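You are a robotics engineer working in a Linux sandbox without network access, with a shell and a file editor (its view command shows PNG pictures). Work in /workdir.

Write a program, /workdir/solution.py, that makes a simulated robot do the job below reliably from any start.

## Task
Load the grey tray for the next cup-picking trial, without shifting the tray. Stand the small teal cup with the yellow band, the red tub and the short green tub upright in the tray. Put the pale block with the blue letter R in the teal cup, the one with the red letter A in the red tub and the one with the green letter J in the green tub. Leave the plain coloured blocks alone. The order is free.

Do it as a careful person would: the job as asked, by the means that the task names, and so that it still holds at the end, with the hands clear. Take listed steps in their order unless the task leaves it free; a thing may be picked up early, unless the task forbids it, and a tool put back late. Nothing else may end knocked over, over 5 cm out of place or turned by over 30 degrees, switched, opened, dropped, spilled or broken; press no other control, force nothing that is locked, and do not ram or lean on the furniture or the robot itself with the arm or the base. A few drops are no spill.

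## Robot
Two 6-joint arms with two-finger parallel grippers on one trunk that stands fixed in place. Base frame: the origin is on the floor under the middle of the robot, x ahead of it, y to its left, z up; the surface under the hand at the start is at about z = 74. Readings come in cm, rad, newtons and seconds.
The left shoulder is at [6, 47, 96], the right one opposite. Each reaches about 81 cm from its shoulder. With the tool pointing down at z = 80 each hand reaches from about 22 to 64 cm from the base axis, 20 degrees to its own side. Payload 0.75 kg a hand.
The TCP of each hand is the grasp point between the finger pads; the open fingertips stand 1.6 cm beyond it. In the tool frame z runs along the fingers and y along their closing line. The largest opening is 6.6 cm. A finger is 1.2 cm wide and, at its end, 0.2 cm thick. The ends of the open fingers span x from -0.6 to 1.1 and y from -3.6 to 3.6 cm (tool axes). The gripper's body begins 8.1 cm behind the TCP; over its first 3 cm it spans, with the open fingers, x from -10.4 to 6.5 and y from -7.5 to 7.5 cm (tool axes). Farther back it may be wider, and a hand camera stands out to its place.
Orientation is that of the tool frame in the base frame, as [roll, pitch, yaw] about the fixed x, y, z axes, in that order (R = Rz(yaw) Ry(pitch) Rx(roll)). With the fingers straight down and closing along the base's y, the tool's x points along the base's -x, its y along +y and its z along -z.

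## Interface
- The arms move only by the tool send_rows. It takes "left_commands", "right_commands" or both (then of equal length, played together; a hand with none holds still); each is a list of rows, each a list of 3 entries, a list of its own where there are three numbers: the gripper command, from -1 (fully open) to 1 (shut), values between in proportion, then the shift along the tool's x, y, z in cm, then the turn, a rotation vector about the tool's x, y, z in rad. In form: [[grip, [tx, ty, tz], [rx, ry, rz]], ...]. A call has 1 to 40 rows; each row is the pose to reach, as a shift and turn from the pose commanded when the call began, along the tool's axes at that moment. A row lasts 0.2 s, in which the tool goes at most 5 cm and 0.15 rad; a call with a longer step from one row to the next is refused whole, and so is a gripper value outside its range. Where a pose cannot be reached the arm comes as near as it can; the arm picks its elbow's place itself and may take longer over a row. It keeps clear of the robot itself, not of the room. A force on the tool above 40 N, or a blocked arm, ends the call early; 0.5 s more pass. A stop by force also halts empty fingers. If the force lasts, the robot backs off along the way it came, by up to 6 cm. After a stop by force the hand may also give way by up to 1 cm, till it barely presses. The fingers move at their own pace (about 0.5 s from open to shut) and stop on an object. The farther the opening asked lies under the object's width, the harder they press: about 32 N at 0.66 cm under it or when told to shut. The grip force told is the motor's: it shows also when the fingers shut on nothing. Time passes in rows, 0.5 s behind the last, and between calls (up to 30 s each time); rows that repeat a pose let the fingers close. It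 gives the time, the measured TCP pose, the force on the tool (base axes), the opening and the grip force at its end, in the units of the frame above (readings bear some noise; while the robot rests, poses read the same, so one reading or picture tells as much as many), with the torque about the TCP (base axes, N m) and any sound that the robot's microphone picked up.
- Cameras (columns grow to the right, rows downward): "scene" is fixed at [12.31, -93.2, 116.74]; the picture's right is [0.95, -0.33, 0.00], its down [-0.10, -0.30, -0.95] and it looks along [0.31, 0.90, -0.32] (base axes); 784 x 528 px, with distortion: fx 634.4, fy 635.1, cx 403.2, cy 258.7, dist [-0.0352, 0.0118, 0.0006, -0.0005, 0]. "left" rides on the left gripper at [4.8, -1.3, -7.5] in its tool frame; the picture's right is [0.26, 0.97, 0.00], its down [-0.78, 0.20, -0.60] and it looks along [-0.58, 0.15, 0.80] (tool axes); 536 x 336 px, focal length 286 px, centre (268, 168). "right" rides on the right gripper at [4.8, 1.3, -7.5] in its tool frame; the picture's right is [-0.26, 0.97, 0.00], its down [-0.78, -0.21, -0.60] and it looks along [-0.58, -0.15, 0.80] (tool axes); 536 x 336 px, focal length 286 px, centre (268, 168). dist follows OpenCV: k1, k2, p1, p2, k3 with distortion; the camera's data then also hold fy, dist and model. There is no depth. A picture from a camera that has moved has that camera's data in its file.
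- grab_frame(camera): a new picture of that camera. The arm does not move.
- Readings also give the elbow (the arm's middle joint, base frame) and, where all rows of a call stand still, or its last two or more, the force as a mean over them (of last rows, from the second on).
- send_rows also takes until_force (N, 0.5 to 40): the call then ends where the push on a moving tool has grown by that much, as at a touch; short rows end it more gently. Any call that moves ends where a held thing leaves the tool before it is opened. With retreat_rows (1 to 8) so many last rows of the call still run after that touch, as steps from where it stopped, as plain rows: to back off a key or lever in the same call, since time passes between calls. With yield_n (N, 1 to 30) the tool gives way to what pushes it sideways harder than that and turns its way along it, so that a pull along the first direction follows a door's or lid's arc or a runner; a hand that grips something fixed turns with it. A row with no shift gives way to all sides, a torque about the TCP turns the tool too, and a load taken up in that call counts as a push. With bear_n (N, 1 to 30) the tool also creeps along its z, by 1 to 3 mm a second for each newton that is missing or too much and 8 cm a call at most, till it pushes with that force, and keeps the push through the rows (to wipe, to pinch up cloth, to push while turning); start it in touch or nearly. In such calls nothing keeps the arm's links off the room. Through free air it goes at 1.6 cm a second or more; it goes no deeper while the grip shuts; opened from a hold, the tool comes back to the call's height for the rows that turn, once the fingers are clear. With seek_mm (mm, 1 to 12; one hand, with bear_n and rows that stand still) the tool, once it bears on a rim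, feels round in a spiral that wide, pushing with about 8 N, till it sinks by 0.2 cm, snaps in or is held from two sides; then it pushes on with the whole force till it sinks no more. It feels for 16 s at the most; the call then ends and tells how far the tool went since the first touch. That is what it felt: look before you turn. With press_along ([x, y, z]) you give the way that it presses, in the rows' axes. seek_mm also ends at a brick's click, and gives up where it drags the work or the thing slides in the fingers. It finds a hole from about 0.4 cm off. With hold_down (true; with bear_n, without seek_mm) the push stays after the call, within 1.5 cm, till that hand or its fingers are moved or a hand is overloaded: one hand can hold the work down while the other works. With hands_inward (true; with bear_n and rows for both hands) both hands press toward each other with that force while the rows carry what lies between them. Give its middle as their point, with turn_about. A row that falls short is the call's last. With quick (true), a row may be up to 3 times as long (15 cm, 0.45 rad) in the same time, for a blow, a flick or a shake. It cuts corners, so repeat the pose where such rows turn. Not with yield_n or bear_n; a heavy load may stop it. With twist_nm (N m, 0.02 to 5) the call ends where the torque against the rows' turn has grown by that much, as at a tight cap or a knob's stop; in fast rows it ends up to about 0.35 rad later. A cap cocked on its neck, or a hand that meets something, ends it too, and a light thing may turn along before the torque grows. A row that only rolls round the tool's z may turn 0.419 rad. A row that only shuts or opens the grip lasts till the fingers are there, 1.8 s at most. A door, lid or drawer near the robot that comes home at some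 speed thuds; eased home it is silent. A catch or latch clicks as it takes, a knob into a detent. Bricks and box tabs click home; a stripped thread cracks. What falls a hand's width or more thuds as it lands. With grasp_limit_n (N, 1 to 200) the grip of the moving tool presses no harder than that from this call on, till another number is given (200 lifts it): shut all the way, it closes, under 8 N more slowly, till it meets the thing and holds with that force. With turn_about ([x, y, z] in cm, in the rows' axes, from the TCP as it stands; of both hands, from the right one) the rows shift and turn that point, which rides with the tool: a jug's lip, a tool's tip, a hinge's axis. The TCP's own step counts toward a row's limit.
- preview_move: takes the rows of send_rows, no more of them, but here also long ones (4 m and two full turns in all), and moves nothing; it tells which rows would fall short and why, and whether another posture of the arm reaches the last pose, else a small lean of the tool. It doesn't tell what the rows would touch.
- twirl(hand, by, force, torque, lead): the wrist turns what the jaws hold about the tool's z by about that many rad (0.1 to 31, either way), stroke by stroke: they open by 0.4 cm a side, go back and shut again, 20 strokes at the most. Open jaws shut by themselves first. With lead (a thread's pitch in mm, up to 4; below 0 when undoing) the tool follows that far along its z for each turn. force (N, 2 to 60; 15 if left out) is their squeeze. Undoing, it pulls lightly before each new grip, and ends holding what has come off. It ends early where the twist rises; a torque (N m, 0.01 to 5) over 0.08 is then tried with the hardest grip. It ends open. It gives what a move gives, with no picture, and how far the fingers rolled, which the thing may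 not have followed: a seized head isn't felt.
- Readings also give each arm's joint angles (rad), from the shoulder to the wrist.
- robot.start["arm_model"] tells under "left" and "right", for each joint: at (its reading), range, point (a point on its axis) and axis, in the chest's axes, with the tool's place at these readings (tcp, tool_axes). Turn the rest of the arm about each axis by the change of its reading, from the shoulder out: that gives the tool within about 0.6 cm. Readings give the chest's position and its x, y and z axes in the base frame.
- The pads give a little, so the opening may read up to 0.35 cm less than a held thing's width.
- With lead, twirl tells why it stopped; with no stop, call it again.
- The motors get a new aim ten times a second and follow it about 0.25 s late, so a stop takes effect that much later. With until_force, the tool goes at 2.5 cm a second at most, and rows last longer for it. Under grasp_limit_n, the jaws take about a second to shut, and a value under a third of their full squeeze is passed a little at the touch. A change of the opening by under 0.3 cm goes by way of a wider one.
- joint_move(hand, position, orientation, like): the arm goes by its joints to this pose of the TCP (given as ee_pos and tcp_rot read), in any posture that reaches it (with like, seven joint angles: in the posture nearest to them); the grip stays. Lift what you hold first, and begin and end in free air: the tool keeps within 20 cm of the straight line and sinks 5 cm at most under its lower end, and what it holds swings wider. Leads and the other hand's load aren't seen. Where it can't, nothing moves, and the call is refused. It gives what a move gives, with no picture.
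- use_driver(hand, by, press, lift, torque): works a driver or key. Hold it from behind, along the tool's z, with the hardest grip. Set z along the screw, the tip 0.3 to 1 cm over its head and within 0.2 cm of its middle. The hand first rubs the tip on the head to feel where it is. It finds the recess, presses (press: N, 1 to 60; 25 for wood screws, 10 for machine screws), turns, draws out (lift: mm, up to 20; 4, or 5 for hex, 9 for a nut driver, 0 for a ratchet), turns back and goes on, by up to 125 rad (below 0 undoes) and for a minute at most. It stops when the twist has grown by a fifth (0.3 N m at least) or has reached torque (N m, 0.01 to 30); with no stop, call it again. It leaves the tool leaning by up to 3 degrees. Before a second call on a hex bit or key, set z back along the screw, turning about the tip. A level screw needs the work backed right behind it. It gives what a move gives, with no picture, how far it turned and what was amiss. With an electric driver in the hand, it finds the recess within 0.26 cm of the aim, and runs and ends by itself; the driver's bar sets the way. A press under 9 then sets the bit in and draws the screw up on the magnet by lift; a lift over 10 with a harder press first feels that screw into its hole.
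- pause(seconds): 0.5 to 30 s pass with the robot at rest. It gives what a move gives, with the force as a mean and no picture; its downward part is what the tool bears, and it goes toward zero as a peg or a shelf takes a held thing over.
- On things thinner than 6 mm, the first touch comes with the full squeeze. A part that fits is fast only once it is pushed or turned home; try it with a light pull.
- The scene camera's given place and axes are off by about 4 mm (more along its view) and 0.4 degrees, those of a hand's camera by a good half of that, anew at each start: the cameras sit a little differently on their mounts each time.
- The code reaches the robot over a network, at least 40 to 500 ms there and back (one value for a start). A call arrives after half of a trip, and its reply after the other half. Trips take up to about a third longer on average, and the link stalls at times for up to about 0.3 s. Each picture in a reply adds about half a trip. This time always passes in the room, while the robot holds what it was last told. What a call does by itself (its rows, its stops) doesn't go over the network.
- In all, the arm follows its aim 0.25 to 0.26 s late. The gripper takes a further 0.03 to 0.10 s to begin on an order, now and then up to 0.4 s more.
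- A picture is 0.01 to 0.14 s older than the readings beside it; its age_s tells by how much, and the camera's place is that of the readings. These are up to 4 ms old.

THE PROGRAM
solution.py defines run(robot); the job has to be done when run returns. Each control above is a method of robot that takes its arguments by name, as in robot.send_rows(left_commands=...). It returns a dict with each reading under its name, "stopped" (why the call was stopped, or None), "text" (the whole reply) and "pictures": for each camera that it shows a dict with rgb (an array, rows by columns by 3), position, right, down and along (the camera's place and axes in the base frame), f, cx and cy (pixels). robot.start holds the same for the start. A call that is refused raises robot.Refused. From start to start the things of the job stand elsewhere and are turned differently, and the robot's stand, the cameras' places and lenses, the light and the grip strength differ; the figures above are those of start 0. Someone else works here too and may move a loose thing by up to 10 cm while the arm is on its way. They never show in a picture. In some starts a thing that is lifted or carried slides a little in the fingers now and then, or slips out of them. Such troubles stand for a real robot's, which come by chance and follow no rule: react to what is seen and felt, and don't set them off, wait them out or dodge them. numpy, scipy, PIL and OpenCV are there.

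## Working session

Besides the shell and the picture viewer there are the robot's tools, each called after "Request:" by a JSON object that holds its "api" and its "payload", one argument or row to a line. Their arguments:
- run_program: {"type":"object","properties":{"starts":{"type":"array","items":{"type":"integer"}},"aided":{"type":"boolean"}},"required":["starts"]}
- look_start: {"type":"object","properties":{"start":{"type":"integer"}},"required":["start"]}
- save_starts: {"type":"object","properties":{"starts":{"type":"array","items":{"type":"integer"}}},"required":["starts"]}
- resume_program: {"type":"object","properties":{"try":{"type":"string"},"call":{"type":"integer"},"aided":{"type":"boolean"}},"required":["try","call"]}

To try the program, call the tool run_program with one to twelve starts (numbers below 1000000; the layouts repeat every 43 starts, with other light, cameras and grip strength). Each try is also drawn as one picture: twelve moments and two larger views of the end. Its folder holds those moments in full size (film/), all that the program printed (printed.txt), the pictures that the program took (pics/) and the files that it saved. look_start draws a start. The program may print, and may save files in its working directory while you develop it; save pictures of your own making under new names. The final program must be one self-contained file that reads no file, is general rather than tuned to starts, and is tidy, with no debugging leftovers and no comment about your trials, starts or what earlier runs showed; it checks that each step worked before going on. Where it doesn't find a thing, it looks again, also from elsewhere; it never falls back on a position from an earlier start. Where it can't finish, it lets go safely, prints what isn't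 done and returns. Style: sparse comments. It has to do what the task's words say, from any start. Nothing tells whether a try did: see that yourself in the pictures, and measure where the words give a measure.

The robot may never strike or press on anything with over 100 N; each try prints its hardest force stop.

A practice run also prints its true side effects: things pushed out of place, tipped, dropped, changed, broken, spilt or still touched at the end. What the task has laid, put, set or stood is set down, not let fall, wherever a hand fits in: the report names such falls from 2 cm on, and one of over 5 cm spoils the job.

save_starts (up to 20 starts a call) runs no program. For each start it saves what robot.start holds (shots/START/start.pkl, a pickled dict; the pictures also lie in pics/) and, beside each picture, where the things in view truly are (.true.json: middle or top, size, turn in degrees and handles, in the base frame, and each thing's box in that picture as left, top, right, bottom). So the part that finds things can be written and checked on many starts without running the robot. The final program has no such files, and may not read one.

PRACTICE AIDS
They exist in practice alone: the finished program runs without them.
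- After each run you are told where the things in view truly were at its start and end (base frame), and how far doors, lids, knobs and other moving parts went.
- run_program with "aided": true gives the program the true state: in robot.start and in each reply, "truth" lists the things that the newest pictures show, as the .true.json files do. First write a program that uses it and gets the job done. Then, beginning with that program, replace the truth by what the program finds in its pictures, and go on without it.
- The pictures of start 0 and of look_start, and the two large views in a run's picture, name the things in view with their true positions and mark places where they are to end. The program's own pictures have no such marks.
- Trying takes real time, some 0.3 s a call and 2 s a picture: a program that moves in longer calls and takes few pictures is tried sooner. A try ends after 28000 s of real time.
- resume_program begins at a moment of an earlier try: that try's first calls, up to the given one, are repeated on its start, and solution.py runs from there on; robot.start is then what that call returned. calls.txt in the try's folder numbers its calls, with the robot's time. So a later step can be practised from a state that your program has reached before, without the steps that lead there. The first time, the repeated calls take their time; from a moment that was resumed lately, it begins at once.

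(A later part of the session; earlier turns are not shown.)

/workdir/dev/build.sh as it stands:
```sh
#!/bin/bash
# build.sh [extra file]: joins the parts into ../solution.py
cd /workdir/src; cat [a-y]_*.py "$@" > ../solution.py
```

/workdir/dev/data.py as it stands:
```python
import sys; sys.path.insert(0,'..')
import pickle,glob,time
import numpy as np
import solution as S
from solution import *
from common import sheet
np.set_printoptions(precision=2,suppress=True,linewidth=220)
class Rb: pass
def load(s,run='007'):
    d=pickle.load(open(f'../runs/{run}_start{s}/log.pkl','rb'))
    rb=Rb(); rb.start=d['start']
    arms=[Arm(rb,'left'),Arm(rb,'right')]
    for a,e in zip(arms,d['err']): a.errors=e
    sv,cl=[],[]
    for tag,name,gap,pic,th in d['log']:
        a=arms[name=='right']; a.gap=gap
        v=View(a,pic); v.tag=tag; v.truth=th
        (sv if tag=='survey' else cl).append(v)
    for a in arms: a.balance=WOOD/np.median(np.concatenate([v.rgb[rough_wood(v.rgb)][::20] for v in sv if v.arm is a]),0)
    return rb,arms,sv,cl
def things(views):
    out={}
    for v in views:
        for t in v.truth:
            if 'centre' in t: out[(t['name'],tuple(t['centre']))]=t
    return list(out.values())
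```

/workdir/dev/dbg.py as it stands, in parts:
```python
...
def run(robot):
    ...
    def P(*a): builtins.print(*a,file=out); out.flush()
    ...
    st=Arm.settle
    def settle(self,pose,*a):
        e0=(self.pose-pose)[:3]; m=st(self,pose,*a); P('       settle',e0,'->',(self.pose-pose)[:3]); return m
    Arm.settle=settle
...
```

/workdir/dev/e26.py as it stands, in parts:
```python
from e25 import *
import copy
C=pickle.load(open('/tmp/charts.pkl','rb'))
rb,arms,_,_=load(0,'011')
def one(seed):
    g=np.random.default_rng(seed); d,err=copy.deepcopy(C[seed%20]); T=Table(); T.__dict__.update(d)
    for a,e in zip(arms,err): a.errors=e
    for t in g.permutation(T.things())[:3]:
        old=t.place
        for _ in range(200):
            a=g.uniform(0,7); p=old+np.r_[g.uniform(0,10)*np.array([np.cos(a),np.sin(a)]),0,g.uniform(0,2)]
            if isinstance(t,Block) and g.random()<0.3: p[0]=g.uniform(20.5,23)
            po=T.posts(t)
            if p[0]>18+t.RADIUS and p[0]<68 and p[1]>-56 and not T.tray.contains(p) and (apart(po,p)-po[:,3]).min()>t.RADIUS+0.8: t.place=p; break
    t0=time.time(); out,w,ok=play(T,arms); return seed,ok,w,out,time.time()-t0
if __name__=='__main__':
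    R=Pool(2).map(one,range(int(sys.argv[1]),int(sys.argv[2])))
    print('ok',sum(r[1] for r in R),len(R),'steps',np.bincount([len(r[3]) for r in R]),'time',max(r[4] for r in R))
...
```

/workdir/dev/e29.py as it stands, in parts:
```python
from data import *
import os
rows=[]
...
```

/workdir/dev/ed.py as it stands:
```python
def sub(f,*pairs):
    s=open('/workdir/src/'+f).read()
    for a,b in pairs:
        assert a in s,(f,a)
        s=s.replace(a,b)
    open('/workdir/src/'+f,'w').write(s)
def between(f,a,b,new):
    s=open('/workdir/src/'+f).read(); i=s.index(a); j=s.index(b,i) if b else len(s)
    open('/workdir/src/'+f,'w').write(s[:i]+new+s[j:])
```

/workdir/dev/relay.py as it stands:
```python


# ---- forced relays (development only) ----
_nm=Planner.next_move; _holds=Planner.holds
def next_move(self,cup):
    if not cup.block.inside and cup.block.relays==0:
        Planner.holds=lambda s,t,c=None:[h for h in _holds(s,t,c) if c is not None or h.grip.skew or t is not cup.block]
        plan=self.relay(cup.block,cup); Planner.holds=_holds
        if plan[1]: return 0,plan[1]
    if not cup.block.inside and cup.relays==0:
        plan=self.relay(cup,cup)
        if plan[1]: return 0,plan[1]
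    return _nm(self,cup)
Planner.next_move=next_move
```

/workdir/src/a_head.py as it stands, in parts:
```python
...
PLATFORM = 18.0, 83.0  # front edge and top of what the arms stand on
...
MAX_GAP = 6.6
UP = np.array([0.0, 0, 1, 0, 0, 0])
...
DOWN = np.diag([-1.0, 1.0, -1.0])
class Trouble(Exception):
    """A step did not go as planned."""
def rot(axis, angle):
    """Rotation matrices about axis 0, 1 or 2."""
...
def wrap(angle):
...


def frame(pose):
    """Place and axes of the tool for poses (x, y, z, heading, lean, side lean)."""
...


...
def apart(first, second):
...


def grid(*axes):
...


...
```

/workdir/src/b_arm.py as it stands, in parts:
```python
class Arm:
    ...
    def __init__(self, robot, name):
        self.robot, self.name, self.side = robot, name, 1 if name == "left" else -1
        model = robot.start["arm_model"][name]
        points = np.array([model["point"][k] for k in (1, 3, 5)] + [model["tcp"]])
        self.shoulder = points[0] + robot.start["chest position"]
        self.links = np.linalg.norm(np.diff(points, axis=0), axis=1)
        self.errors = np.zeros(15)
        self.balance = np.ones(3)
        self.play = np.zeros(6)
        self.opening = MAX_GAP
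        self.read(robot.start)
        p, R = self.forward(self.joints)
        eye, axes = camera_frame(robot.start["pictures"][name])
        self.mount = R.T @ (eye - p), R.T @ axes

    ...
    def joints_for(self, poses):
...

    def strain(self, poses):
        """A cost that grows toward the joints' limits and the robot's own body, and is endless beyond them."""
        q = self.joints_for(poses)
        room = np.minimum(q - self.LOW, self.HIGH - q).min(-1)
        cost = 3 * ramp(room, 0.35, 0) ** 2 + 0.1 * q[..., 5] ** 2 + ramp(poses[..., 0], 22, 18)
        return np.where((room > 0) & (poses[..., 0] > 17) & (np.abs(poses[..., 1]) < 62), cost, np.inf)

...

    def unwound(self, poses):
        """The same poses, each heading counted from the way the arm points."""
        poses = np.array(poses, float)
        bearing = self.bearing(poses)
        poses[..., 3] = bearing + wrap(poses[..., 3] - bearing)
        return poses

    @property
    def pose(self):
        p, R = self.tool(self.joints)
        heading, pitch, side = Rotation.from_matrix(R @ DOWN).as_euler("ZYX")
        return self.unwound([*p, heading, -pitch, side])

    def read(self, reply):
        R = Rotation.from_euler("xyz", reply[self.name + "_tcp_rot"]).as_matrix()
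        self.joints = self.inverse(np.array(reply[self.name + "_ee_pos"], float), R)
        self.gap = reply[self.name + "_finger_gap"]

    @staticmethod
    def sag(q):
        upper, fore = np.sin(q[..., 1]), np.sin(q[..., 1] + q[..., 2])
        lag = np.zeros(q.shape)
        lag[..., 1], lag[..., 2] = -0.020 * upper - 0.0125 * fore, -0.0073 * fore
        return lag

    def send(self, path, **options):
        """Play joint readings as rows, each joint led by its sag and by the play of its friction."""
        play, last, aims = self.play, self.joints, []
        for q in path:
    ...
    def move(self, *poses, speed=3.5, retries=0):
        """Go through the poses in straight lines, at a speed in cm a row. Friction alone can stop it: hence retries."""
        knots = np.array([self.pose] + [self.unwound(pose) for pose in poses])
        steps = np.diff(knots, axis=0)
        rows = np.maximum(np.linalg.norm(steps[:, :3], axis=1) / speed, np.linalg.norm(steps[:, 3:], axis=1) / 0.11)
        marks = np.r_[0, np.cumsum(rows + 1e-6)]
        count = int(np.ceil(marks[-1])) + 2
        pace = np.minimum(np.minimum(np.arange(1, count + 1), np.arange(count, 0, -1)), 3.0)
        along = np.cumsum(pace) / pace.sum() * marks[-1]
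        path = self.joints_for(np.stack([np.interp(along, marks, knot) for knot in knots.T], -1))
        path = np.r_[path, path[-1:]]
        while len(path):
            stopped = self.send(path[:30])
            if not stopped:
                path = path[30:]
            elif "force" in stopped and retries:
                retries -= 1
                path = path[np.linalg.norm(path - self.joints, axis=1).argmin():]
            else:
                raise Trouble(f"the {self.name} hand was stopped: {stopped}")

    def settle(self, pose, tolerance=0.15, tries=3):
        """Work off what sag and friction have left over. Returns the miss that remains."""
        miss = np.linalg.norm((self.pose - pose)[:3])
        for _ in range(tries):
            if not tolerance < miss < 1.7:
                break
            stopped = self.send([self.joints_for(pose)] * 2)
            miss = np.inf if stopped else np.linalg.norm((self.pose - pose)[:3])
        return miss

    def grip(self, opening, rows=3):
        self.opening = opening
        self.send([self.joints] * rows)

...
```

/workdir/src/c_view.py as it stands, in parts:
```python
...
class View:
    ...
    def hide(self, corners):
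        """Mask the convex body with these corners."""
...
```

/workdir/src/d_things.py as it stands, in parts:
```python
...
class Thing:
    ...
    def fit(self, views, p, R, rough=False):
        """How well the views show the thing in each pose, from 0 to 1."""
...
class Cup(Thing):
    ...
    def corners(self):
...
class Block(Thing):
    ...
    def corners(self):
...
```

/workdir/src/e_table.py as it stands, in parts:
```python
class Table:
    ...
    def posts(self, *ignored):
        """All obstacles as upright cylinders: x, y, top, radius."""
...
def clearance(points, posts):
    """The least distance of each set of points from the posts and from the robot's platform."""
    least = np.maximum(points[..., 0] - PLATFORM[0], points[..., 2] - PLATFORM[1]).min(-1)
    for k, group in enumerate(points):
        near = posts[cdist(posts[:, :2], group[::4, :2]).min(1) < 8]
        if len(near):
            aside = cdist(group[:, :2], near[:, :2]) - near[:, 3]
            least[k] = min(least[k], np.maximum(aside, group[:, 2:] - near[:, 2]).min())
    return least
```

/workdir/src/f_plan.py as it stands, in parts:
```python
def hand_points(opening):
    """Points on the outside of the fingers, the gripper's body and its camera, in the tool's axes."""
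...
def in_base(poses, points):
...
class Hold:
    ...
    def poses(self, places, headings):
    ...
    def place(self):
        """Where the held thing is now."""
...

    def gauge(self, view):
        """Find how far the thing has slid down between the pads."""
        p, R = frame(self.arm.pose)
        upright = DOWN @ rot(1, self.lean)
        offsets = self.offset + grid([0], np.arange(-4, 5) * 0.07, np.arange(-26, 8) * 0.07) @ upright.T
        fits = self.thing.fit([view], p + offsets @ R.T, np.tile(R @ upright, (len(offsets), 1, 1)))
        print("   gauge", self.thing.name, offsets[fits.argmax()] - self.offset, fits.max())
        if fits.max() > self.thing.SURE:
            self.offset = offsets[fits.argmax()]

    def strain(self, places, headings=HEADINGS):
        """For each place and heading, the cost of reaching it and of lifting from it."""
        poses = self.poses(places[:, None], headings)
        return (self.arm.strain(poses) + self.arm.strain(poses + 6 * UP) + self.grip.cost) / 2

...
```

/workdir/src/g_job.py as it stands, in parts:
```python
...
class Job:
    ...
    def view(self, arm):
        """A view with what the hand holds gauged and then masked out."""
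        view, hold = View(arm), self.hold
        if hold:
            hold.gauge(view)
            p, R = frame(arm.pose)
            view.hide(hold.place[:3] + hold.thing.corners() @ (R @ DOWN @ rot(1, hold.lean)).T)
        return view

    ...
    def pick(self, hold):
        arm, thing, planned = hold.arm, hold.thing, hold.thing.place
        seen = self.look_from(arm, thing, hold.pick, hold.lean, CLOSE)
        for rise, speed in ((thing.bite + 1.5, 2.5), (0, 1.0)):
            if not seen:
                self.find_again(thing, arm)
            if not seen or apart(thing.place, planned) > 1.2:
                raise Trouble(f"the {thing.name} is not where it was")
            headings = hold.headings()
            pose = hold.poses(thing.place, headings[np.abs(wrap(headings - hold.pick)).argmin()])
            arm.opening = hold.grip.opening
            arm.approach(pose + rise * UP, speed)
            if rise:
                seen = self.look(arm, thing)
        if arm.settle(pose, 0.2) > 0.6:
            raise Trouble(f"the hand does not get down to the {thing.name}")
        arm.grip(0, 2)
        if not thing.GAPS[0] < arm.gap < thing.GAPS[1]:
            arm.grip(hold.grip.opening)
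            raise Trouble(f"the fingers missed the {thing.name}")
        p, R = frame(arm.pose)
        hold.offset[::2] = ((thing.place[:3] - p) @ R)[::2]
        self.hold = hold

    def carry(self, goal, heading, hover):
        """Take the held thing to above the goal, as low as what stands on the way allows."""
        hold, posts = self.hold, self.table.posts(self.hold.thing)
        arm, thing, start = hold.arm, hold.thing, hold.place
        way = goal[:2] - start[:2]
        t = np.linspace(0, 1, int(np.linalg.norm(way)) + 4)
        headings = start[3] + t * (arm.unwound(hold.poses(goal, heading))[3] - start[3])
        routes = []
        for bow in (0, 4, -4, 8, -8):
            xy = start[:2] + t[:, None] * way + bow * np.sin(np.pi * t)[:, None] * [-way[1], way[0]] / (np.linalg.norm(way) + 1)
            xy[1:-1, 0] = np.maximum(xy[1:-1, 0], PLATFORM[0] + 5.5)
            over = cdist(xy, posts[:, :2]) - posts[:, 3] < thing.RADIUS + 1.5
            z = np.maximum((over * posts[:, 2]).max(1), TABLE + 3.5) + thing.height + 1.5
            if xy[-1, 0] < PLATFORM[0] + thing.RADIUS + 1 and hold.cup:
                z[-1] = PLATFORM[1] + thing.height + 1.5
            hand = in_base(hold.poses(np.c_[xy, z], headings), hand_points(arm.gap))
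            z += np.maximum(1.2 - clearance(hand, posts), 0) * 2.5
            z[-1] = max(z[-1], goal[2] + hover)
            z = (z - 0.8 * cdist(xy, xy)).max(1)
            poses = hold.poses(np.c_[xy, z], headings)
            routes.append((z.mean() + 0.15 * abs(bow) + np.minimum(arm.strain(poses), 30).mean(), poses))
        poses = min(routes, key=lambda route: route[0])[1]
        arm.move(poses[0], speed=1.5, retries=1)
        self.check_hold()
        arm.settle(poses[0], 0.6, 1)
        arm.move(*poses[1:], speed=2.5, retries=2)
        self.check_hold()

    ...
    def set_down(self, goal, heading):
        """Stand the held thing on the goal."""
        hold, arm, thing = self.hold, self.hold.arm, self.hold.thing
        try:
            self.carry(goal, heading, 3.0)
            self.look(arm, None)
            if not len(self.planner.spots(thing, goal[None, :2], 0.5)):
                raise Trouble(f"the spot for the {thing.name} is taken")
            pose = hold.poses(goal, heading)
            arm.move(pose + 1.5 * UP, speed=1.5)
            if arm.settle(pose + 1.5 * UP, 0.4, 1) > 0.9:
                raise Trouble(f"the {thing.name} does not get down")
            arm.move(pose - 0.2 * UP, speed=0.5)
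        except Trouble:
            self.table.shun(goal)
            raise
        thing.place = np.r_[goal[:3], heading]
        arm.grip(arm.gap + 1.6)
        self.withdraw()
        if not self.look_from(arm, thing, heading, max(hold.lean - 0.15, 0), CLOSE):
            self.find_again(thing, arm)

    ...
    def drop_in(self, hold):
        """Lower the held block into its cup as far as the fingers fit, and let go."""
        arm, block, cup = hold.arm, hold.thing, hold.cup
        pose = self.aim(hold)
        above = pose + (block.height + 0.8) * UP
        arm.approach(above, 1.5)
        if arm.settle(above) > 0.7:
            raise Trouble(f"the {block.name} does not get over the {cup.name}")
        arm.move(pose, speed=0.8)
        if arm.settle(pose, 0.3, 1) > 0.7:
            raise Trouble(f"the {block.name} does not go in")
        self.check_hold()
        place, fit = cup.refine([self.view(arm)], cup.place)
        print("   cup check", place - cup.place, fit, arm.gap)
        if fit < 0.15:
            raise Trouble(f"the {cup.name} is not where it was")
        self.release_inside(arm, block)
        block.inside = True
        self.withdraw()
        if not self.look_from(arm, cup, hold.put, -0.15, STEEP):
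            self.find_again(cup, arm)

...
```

```bash
cd /workdir/dev; cat > /tmp/p4.py <<'E'
import sys; sys.path.insert(0,'/workdir/dev')
from ed import *
sub('e_table.py',('''points[..., 2] - PLATFORM[1]).min(-1)
''','''points[..., 2] - PLATFORM[1]).min(-1) - 0.5
'''))
sub('b_arm.py',('''        self.opening = MAX_GAP
        self.read''','''        self.opening = MAX_GAP
        self.failed_poses = []
        self.read'''),
('''        """A cost that grows toward the joints' limits and the robot's own body, and is endless beyond them."""''',
 '''        """A cost that grows near failed poses and toward the limits of joints and body, and is endless beyond them."""'''),
('''        return np.where((room > 0)''','''        for failed in self.failed_poses:
            off = poses - failed
            cost += 6 * ((np.linalg.norm(off[..., :3], axis=-1) < 4) & (np.hypot(wrap(off[..., 3]), 4 * off[..., 4]) < 0.5))
        return np.where((room > 0)'''),
('''            else:
                raise Trouble(f"the {self.name} hand was stopped: {stopped}")
''','''            else:
                raise self.fail(knots[-1], f"the {self.name} hand was stopped: {stopped}")

    def fail(self, pose, why):
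        self.failed_poses.append(pose)
        return Trouble(why)
'''))
between('b_arm.py','    def settle(','    def grip(','''    def settle(self, pose, tolerance=0.15, tries=3, limit=0.7):
        """Work off what sag and friction have left over, and make sure that the hand has arrived."""
        miss = np.linalg.norm((self.pose - pose)[:3])
        for _ in range(tries):
            if not tolerance < miss < 2:
                break
            stopped = self.send([self.joints_for(pose)] * 2)
            miss = np.inf if stopped else np.linalg.norm((self.pose - pose)[:3])
        if miss > limit:
            raise self.fail(pose, f"the {self.name} hand does not get to where it should")

''')
sub('g_job.py',('''        if arm.settle(pose, 0.2) > 0.6:
            raise Trouble(f"the hand does not get down to the {thing.name}")
''','''        arm.settle(pose, 0.2, limit=0.6)
'''),
('''raise Trouble(f"the fingers missed the {thing.name}")''','''raise arm.fail(pose, f"the fingers missed the {thing.name}")'''),
('''        arm.settle(poses[0], 0.6, 1)
''','''        arm.settle(poses[0], 0.6, 1, limit=2)
'''),
('''            if arm.settle(pose + 1.5 * UP, 0.4, 1) > 0.9:
                raise Trouble(f"the {thing.name} does not get down")
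''','''            arm.settle(pose + 1.5 * UP, 0.4, 1, limit=0.9)
'''),
('''        if arm.settle(above) > 0.7:
            raise Trouble(f"the {block.name} does not get over the {cup.name}")
''','''        arm.settle(above)
'''),
('''        if arm.settle(pose, 0.3, 1) > 0.7:
            raise Trouble(f"the {block.name} does not go in")
''','''        arm.settle(pose, 0.3, 1)
'''),
('''            p, R = frame(arm.pose)
            view.hide(hold.place[:3] + hold.thing.corners() @ (R @ DOWN @ rot(1, hold.lean)).T)
''','''            view.hide(hold.place[:3] + hold.thing.corners() @ hold.axes.T)
'''),
('''        thing.place = np.r_[goal[:3], heading]
''','''        thing.place = np.r_[goal[:3], heading - hold.grip.skew]
'''))
between('f_plan.py','    def gauge(','    def strain(self, places','''    @property
    def axes(self):
        return frame(self.arm.pose)[1] @ DOWN @ rot(1, self.lean) @ rot(2, -self.grip.skew)

    def gauge(self, view):
        """Find how far the thing has slid down between the pads."""
        p, R = frame(self.arm.pose)
        offsets = self.offset + grid([0], np.arange(-4, 5) * 0.07, np.arange(-26, 8) * 0.07) @ (DOWN @ rot(1, self.lean)).T
        fits = self.thing.fit([view], p + offsets @ R.T, self.axes)
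        print("   gauge", self.thing.name, offsets[fits.argmax()] - self.offset, fits.max())
        if fits.max() > self.thing.SURE:
            self.offset = offsets[fits.argmax()]

''')
E
python /tmp/p4.py
python - <<'E'
s=open('dbg.py').read()
s=s.replace("""    def settle(self,pose,*a):
        e0=(self.pose-pose)[:3]; m=st(self,pose,*a); P('       settle',e0,'->',(self.pose-pose)[:3]); return m""","""    def settle(self,pose,*a,**k):
        e0=(self.pose-pose)[:3]
        try: st(self,pose,*a,**k)
        finally: P('       settle',e0,'->',(self.pose-pose)[:3])""")
open('dbg.py','w').write(s)
E
./build.sh ../dev/dbg.py; python e29.py | tail -3; timeout 500 python e25.py | cut -c1-200 | tail -25
```

```text
015_start61 22 lean 0.20 tilt 2 gauge red tub [-0.07  0.21 -0.34] 0.666968779510792 z err 0.09
015_start61 32 lean 0.01 tilt 1 gauge teal cup [-0.   -0.28 -0.42] 0.6145371178063893 z err 0.29
015_start61 42 lean 0.01 tilt 1 gauge green tub [-0.   -0.21 -0.14] 0.5659248078091951 z err 0.1
14 True 6 1.4
15 True 6 1.1
16 True 7 8.5
   block A   l c2.9 lean -0.3 skew 0.0 room 1.1 [21. -3.]->[39. 11.] in
   red tub   l c0.6 lean 0.35 skew 0.0 room 9.7 [39. 11.]->[42. -7.]
   block R   r c0.8 lean 0 skew 0.0 room 1.8 [ 24. -30.]->[ 50. -30.] in
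   teal cup  r c0.0 lean 0 skew 0.0 room 4.8 [ 50. -30.]->[ 41. -18.]
   block J   r c8.5 lean -0.5 skew 0.0 room 0.5 [ 22. -18.]->[ 28. -16.]
   block J   r c1.7 lean 0 skew 0.0 room 2.0 [ 28. -16.]->[ 21. -41.] in
   green tub r c0.2 lean 0 skew 0.0 room 1.8 [ 21. -41.]->[ 50. -18.]
17 True 6 2.6
   block A   l c0.0 lean 0 skew 0.0 room 2.4 [31. 14.]->[48. 25.] in
   red tub   l c1.5 lean 0.65 skew 0.0 room 6.6 [48. 25.]->[ 42. -12.]
   block R   r c0.0 lean 0 skew 0.0 room 1.9 [ 26. -21.]->[ 49. -48.] in
   teal cup  r c0.0 lean 0 skew 0.0 room 10.2 [ 49. -48.]->[ 44. -23.]
   block J   r c2.6 lean 0.3 skew 0.0 room 4.2 [40.  4.]->[ 42. -36.] in
   green tub r c0.0 lean 0 skew 0.0 room 1.8 [ 42. -36.]->[ 53. -21.]
18 True 6 4.0
   block A   l c0.0 lean 0 skew 0.0 room 3.6 [36. 11.]->[41. 24.] in
   red tub   l c0.2 lean 0.2 skew 0.0 room 13.5 [41. 24.]->[41. -3.]
   block R   r c0.0 lean 0 skew 0.0 room 1.9 [ 27. -13.]->[ 45. -47.] in
   teal cup  r c0.0 lean 0 skew 0.0 room 4.1 [ 45. -47.]->[ 41. -20.]
   block J   r c4.0 lean -0.3 skew 0.0 room 0.4 [21. -7.]->[ 22. -27.] in
   green tub r c0.1 lean 0 skew 0.0 room 2.0 [ 22. -27.]->[ 41. -11.]
19 True 6 0.4
```

```bash
cd /workdir/dev; python - <<'E'
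from ed import *
sub('e_table.py',('''.min(-1) - 0.5
''','''.min(-1)
'''))
E
./build.sh ../dev/dbg.py ../dev/relay.py; timeout 500 python e25.py | cut -c1-200 | grep -v "^ " | tr '\n' ';'
```

```text
0 True 10 0.1;1 True 11 0.2;2 False 12 0.1;3 False 12 0.5;4 False 12 0.6;5 False 12 1.1;6 True 10 0.5;7 False 12 0.1;8 False 12 0.1;9 False 12 0.4;10 False 12 0.2;11 False 12 0.6;12 False 12 1.4;13 False 12 0.3;14 False 12 0.9;15 False 12 0.5;16 True 11 0.2;17 True 11 0.1;18 True 11 0.2;19 False 12 0.1;
```

Request:
{"api": "run_program", "payload": {
  "starts": [102,104,100],
  "aided": true
}}

```text
start 102: the program ran to its end; ended at 353 s after 222 calls; force stops 0; side effects: none; picture: runs/021_start102/film.png
truly, at the start (base frame, cm): green bean tub middle [21.1, -40.8, 76.8], turned -75.0 degrees; grey tray top [49.9, -12.2, 74.3], turned 180.0 degrees; letter block middle [22.2, -17.6, 75.7], turned 137.0 degrees; small cup middle [49.4, -30.2, 78.0], turned 63.0 degrees; letter block middle [24.1, -29.6, 75.7], turned 102.0 degrees; red tomato tub middle [38.7, 11.4, 78.0], turned 2.0 degrees; letter block middle [20.8, -2.7, 75.7], turned -174.0 degrees; yellow corn tub middle [48.0, 42.0, 76.8], turned -60.0 degrees; sponge middle [47.0, 63.0, 75.6]; green wooden block middle [47.0, 30.0, 76.0], turned -59.0 degrees; red wooden block middle [60.0, 30.0, 76.0], turned -90.0 degrees; foam windscreen middle [67.0, -31.7, 77.7], turned -26.0 degrees; blue wooden block middle [53.0, 20.0, 76.0], turned -93.0 degrees; microphone middle [72.5, -34.4, 76.8], turned -26.0 degrees
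truly, at the end (base frame, cm): green bean tub middle [21.1, -40.8, 76.8], turned -75.0 degrees; grey tray top [49.9, -12.2, 74.3], turned 180.0 degrees; letter block middle [22.2, -17.6, 75.7], turned 137.0 degrees; small cup middle [49.4, -30.2, 78.0], turned 63.0 degrees; letter block middle [24.1, -29.6, 75.7], turned 102.0 degrees; red tomato tub middle [38.7, 11.4, 78.0], turned 2.0 degrees; letter block middle [20.8, -2.7, 75.7], turned -174.0 degrees; yellow corn tub middle [48.0, 42.0, 76.8], turned -60.0 degrees; green wooden block middle [47.0, 30.0, 76.0], turned -59.0 degrees; sponge middle [47.0, 63.0, 75.6]; blue wooden block middle [53.0, 20.0, 76.0], turned -93.0 degrees
truly, parts that move: microphone mute button slides from 0 (shut) to 2 (open) mm: -0 at the start, -0 to -0 on the way, -0 at the end
Trying again: the right hand does not get to where it should
Trying again: the right hand does not get to where it should
Trying again: the right hand does not get to where it should
Trying again: the right hand does not get to where it should
Trying again: the right hand does not get to where it should
Trying again: the right hand does not get to where it should
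Trying again: the right hand does not get to where it should
Trying again: the right hand does not get to where it should
Trying again: the right hand does not get to where it should
Trying again: the right hand does not get to where it should
Trying again: the right hand does not get to where it should
Trying again: the right hand does not get to where it should
Trying again: the right hand does not get to where it should
Trying again: the right hand does not get to where it should
Trying again: the right hand does not get to where it should
Trying again: the right hand does not get to where it should
Trying again: the right hand does not get to where it should
Trying again: the right hand does not get to where it should
Trying again: the right hand does not get to where it should
Trying again: the right hand does not get to where it should
Trying again: the right hand does not get to where it should
Trying again: the right hand does not get to where it should
Trying again: the right hand does not get to where it should
Trying again: the right hand does not get to where it should
Trying again: the right hand does not get to where it should
Trying again: the right hand does not get to where it should
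Trying again: the right hand does not get to where it should
Trying again: the right hand does not get to where it should
Trying again: the right hand does not get to where it should
Trying again: the right hand does not get to where it should
Not done: the red tub does not stand in the tray.
Not done: the block A is not in the red tub.
Not done: the teal cup does not stand in the tray.
Not done: the block R is not in the teal cup.
Not done: the green tub does not stand in the tray.
Not done: the block J is not in the green tub.

start 104: the program ran to its end; ended at 455 s after 261 calls; force stops 1, the hardest at 40 N; side effects: none; picture: runs/021_start104/film.png
truly, at the start (base frame, cm): green bean tub middle [22.2, -26.4, 76.8], turned -107.0 degrees; grey tray top [47.0, -11.0, 74.3], turned -90.0 degrees; letter block middle [21.7, -6.9, 75.7], turned 163.0 degrees; small cup middle [45.8, -46.9, 78.0], turned -88.0 degrees; letter block middle [27.7, -12.2, 75.7], turned 144.0 degrees; red tomato tub middle [40.9, 24.8, 78.0], turned -30.0 degrees; letter block middle [35.9, 11.2, 75.7], turned -157.0 degrees; grey tray middle [47.0, -11.0, 75.7], turned -90.0 degrees; yellow wooden block middle [58.0, 14.0, 76.0], turned -76.0 degrees; blue wooden block middle [53.0, 25.0, 76.0], turned -93.0 degrees; green wooden block middle [47.0, 35.0, 76.0], turned -59.0 degrees; foam windscreen middle [67.0, -26.7, 77.7], turned -26.0 degrees
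truly, at the end (base frame, cm): green bean tub middle [52.7, -19.4, 77.2], turned -159.0 degrees; grey tray top [47.0, -11.0, 74.3], turned -90.0 degrees; letter block middle [52.4, -19.5, 76.6], turned -143.0 degrees; small cup middle [41.4, -19.5, 78.4], turned -51.0 degrees; letter block middle [41.0, -19.8, 76.6], turned 36.0 degrees; red tomato tub middle [41.7, -2.3, 78.4], turned -5.0 degrees; letter block middle [41.4, -2.2, 76.6], turned 163.0 degrees; yellow corn tub middle [48.0, 47.0, 76.8], turned -60.0 degrees; green wooden block middle [47.0, 35.0, 76.0], turned -59.0 degrees; blue wooden block middle [53.0, 25.0, 76.0], turned -93.0 degrees; red wooden block middle [60.0, 35.0, 76.0], turned -90.0 degrees
truly, parts that move: microphone mute button slides from 0 (shut) to 2 (open) mm: -0 at the start, -0 to -0 on the way, -0 at the end
Trying again: the red tub is not where it was
Trying again: the right hand was stopped: stopped in row 8 (right hand): the force on the tool passed its limit at 40 N (the readings are from after the stop); the commanded pose is now the measured one
Done: the three cups stand in the tray, each with its block.

start 100: the program ran to its end; ended at 436 s after 266 calls; force stops 0; side effects: none; picture: runs/021_start100/film.png
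truly, at the start (base frame, cm): green bean tub middle [40.2, -32.4, 76.8], turned -102.0 degrees; grey tray top [56.6, -3.5, 74.3], turned 177.0 degrees; letter block middle [37.9, -14.9, 75.7], turned -177.0 degrees; small cup middle [65.0, -38.7, 78.0], turned -37.0 degrees; letter block middle [30.1, -15.4, 75.7], turned 108.0 degrees; red tomato tub middle [45.9, 24.4, 78.0], turned -119.0 degrees; letter block middle [27.4, 3.4, 75.7], turned -157.0 degrees; grey tray middle [56.6, -3.5, 75.7], turned 177.0 degrees
truly, at the end (base frame, cm): green bean tub middle [56.0, -8.2, 77.2], turned -125.0 degrees; grey tray top [56.6, -3.5, 74.3], turned 177.0 degrees; letter block middle [56.1, -8.3, 76.6], turned 178.0 degrees; small cup middle [47.9, -8.1, 78.4], turned -21.0 degrees; red tomato tub middle [48.6, 2.3, 78.4], turned -157.0 degrees; letter block middle [48.6, 2.2, 76.6], turned -162.0 degrees; yellow corn tub middle [58.0, 47.0, 76.8], turned -60.0 degrees; green wooden block middle [57.0, 35.0, 76.0], turned -59.0 degrees
truly, parts that move: microphone mute button slides from 0 (shut) to 2 (open) mm: -0 at the start, -0 to -0 on the way, -0 at the end
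Done: the three cups stand in the tray, each with its block.
```

```bash
cd /workdir/dev; ./build.sh ../dev/dbg.py; grep -h ">> plan" ../runs/021_start102/trace.txt | cut -c1-100 | awk '{print $5,$6,$7,$12,$13,$14,$15}' | head -12; grep -n "passed its limit" -B9 -A12 ../runs/021_start104/trace.txt | head -30 | cut -c1-200; grep -h "gauge block" ../runs/021_start10[04]/trace.txt | cut -c1-70
```

```text
right 0 -0.5 0. ] 5.602320068981571 5.969026041820607
right 0 -0.5 0. ] 5.602320068981571 5.969026041820607
right 0 -0.5 0. ] 5.587320068981571 5.969026041820607
right 0 0.5 0. ] 2.4607274153917778 1.8849555921538759
right 0 -0.5 0. ] 5.657320068981571 5.969026041820607
right 0 -0.5 0. ] 5.592320068981571 5.969026041820607
right 0 -0.5 0. ] 5.587320068981571 5.969026041820607
right 0 -0.5 0. ] 5.602320068981571 5.969026041820607
right 0 -0.5 0. ] 5.587320068981571 5.969026041820607
right 0 -0.5 0. ] 5.592320068981571 5.969026041820607
right 0 -0.5 0. ] 5.602320068981571 5.969026041820607
right 0 -0.5 0. ] 5.592320068981571 5.969026041820607
251- 318.0 r n 2 [21.84 -5.9  76.31] gap 4.65 F[10.1 18.4 -2.2]  
252- 320.1 r n 7 [21.93 -5.87 81.13] gap 4.65 F[-1.2 -1.5 -9.3]  letter bl [21.7, -6.9, 80.5] y163.0 t0
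253-       settle [ 0.09  0.02 -0.19] -> [ 0.09  0.02 -0.19]
254- 322.4 r n 8 [28.78 -4.81 81.95] gap 4.65 F[-10.8 -13.5   4. ]  letter bl [28.5, -5.4, 81.4] y136.0 t1
255-       picture 50 
256->>    gauge block J [ 0.03  0.14 -0.06] 0.8020563604131928
257- 324.7 r n 6 [28.89 -4.73 78.48] gap 4.65 F[5.5 6.9 9.2]  letter bl [28.6, -5.4, 77.9] y136.0 t2
258- 325.9 r n 2 [28.91 -4.94 78.54] gap 4.65 F[-7.3 -7.9 15.1]  letter bl [28.6, -5.6, 77.9] y136.0 t1
259-       settle [0.32 0.49 0.7 ] -> [0.34 0.28 0.76]
260: 328.1 r n 9 [29.39 -4.49 78.44] gap 4.65 F[-2.4 -2.5  1.6] stopped in row 8 (right hand): the force on the tool passed its limit at 40 N (the readings are from after the stop); the commanded pose
261:>> Trying again: the right hand was stopped: stopped in row 8 (right hand): the force on the tool passed its limit at 40 N (the readings are from after the stop); the commanded pose is now the mea
262- 329.8 r n 5 [29.59 -4.2  82.08] gap 4.65 F[-2.2 -1.7 -9.5]  letter bl [29.3, -4.8, 81.5] y136.0 t1 | red tomat [41.6, -2.3, 78.4] y-5.0 t0 | letter bl [41.4, -2.2, 76.6] y163.0 t0
263- 331.0 r n 2 [29.48 -4.14 81.83] gap 4.65 F[1.6 3.3 0.6]  letter bl [29.2, -4.8, 81.3] y135.0 t1
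264-       settle [0.24 0.28 0.8 ] -> [0.13 0.35 0.55]
265- 333.1 r n 7 [21.99 -5.9  81.51] gap 4.65 F[10.5 18.7 -6.7]  letter bl [21.8, -6.8, 80.9] y154.0 t0
266-       picture 51 
267->>    gauge block J [0. 0. 0.] 0.8022087027405227
268- 335.3 r n 6 [22.   -6.   78.36] gap 4.65 F[2.1 2.9 5. ]  letter bl [21.8, -6.9, 77.8] y154.0 t1
269- 336.4 r n 2 [21.72 -6.44 77.47] gap 4.65 F[ -8.8 -15.2   3.5]  letter bl [21.5, -7.3, 76.9] y154.0 t1
270-       settle [0.07 0.11 0.6 ] -> [-0.21 -0.32 -0.27]
271- 338.4 r n 6 [21.89 -6.1  76.28] gap 4.65 F[ -8.2 -15.7   8.7]  
272- 339.9 r n 3 [21.95 -6.1  76.05] gap 6.27 F[ -7.  -14.4   5.6]  
273- 342.0 r n 7 [22.   -6.12 79.59] gap 6.27 F[ 1.2  3.8 -8.4]  
>>    gauge block A [ 0.    0.   -0.21] 0.7613552552962365
>>    gauge block A [ 0.    0.   -0.07] 0.7277258489123153
>>    gauge block A [0. 0. 0.] 0.6572340648409319
>>    gauge block R [ 0.    0.07 -0.07] 0.8079816483815845
>>    gauge block R [ 0.    0.07 -0.28] 0.6883378197365579
>>    gauge block R [0.   0.   0.07] 0.6932638460163981
>>    gauge block J [0.   0.07 0.  ] 0.8087264666136769
>>    gauge block J [0. 0. 0.] 0.766209069509525
>>    gauge block J [0.   0.   0.07] 0.6225010415541148
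>>    gauge block A [ 0.    0.   -0.28] 0.7425015661406071
>>    gauge block A [ 0.    0.07 -0.07] 0.7224209278407807
>>    gauge block A [ 0.   -0.07  0.  ] 0.7256397761619879
>>    gauge block R [ 0.    0.   -0.14] 0.7852245019885272
>>    gauge block R [ 0.    0.   -0.07] 0.7845192771162091
>>    gauge block R [0.   0.   0.14] 0.7802317388114718
>>    gauge block J [ 0.03  0.14 -0.06] 0.8020563604131928
>>    gauge block J [0. 0. 0.] 0.8022087027405227
>>    gauge block J [ 0.14  0.07 -0.47] 0.5484389496040447
>>    gauge block J [-0.02 -0.07  0.07] 0.7108277415933264
```

```bash
cd /workdir/dev; sed -n 236,251p ../runs/021_start104/trace.txt | cut -c1-170; cat > e33.py <<'E'
from data import *
rb,arms,sv,cl=load(104,'021')
calls=pickle.load(open('../runs/021_start104/log.pkl','rb'))['calls']
for h,r in calls:
    if 324<r['time']<329:
        a=arms[1]; a.read(r); pose=a.pose; print(r['time'],pose,a.joints,r['right_torque'],r['right_contact_force'], r['right_elbow'])
        pts=in_base(pose,hand_points(4.65)); posts=np.array([[41.9,-2.3,82.4,3.3],[41.7,-19.5,82.4,3.3]])
        print(clearance(pts[None],posts)); print(pts[:22].round(1).tolist())
E
python e33.py | cut -c1-700| tail -3; ls ../runs/021_start104/film
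```

```text
 304.7 r n 5 [ 42.13 -18.18  92.38] gap 6.58 F[-15.8 -12.6  -3.4]  
       picture 47 
       saw teal cup [ 41.  -19.9  82.4   0. ] [0.79] True
>> plan block J right 0 -0.5 0.0 [28.  -6.  77.4  0. ] 6.769517620178169 0.0
 308.4 r n11 [22.63 -5.16 86.1 ] gap 6.58 F[2.7 4.9 5. ]  
       picture 48 
       saw block J [21.37 -7.05 77.4   1.27] [0.75] 
 310.8 r n 6 [21.57 -6.27 79.6 ] gap 5.99 F[1.5 3.6 5. ]  
       picture 49 
       saw block J [21.37 -7.05 77.4   1.26] [0.79] 
 313.3 r n 7 [21.74 -6.09 76.24] gap 5.99 F[ -7.4 -12.9   5.2]  
 314.4 r n 2 [21.68 -5.97 76.28] gap 5.99 F[-2.2 -5.6 -4.4]  
 315.5 r n 2 [21.82 -5.88 76.35] gap 5.99 F[-2.5 -5.  -5.6]  
 316.6 r n 2 [21.81 -5.85 76.3 ] gap 5.99 F[ 9.6 19.5 -8.1]  
       settle [-0.12 -0.21 -0.31] -> [-0.04  0.02 -0.26]
 318.0 r n 2 [21.84 -5.9  76.31] gap 4.65 F[10.1 18.4 -2.2]  
328.1 [29.36 -5.42 78.79 -0.02 -0.47  0.02] [0.92 1.05 1.04 0.37 1.32 0.82] [0.19, -1.05, -0.3] [-2.4, -2.5, 1.6] [22.0, -25.91, 111.29]
[2.93]
[[42.1, -13.3, 81.2], [42.2, -8.3, 81.3], [42.4, -3.3, 81.3], [42.5, 1.7, 81.4], [37.3, -13.2, 83.6], [37.4, -8.2, 83.7], [37.6, -3.2, 83.8], [37.7, 1.8, 83.9], [32.8, -13.1, 85.9], [33.0, -8.1, 86.0], [33.1, -3.1, 86.1], [33.2, 1.9, 86.1], [27.1, -13.0, 88.8], [27.2, -8.0, 88.9], [27.3, -3.0, 89.0], [27.4, 2.0, 89.1], [28.9, -8.5, 85.7], [29.0, -5.5, 85.7], [29.0, -2.5, 85.8], [26.2, -8.5, 87.0], [26.3, -5.5, 87.1], [26.4, -2.5, 87.1]]
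00_0s.png
01_29s.png
02_47s.png
03_100s.png
04_118s.png
05_151s.png
06_179s.png
07_221s.png
08_262s.png
09_325s.png
10_381s.png
11_455s.png
```

```bash
cd /workdir/dev; python - <<'E'
from ed import *
sub('e_table.py',('''posts[cdist(posts[:, :2], group[::4, :2]).min(1) < 8]''','''posts[apart(posts, group.mean(0)) < 20]'''))
E
./build.sh ../dev/dbg.py; python e33.py | tail -2 | head -1; time timeout 280 python e25.py | cut -c1-200 | grep -v "^ " | tr '\n' ';'; time timeout 280 python e26.py 0 60 | cut -c1-150 | tail -12
```

```text
[-1.07]
0 True 6 0.9;1 True 6 2.4;2 True 6 2.1;3 True 6 1.4;4 True 6 1.7;5 True 6 1.6;6 True 6 1.6;7 True 6 1.3;8 True 6 1.3;9 True 6 1.6;10 True 6 1.2;11 True 6 1.0;12 True 6 1.5;13 True 6 0.6;14 True 6 1.4;15 True 6 1.1;16 True 6 4.0;17 True 6 2.6;18 True 6 3.2;19 True 6 0.4;   block A   l c2.3 lean 0.3 skew 0.0 room 2.5 [28. 10.]->[54.  7.] in
23 True
   block J   r c8.0 lean -0.3 skew 0.8 room 1.7 [ 21. -11.]->[ 28. -12.]
43 True
   block J   r c6.7 lean -0.5 skew 0.0 room 0.5 [ 22. -17.]->[ 28. -16.]
   block R   r c7.9 lean -0.3 skew 0.8 room 1.8 [ 21. -23.]->[ 28. -20.]
0 True
   block J   r c7.1 lean -0.5 skew 0.0 room 0.3 [ 22. -12.]->[ 28. -12.]
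59 True
   block R   r c7.0 lean -0.5 skew 0.0 room 0.4 [ 21. -16.]->[ 28. -14.]
13 True
   block J   l c6.8 lean -0.5 skew 0.0 room 0.6 [22.  5.]->[28.  2.]
real	3m5.268s
user	4m36.562s
sys	0m1.287s

real	1m9.603s
user	1m59.170s
sys	0m6.714s
```

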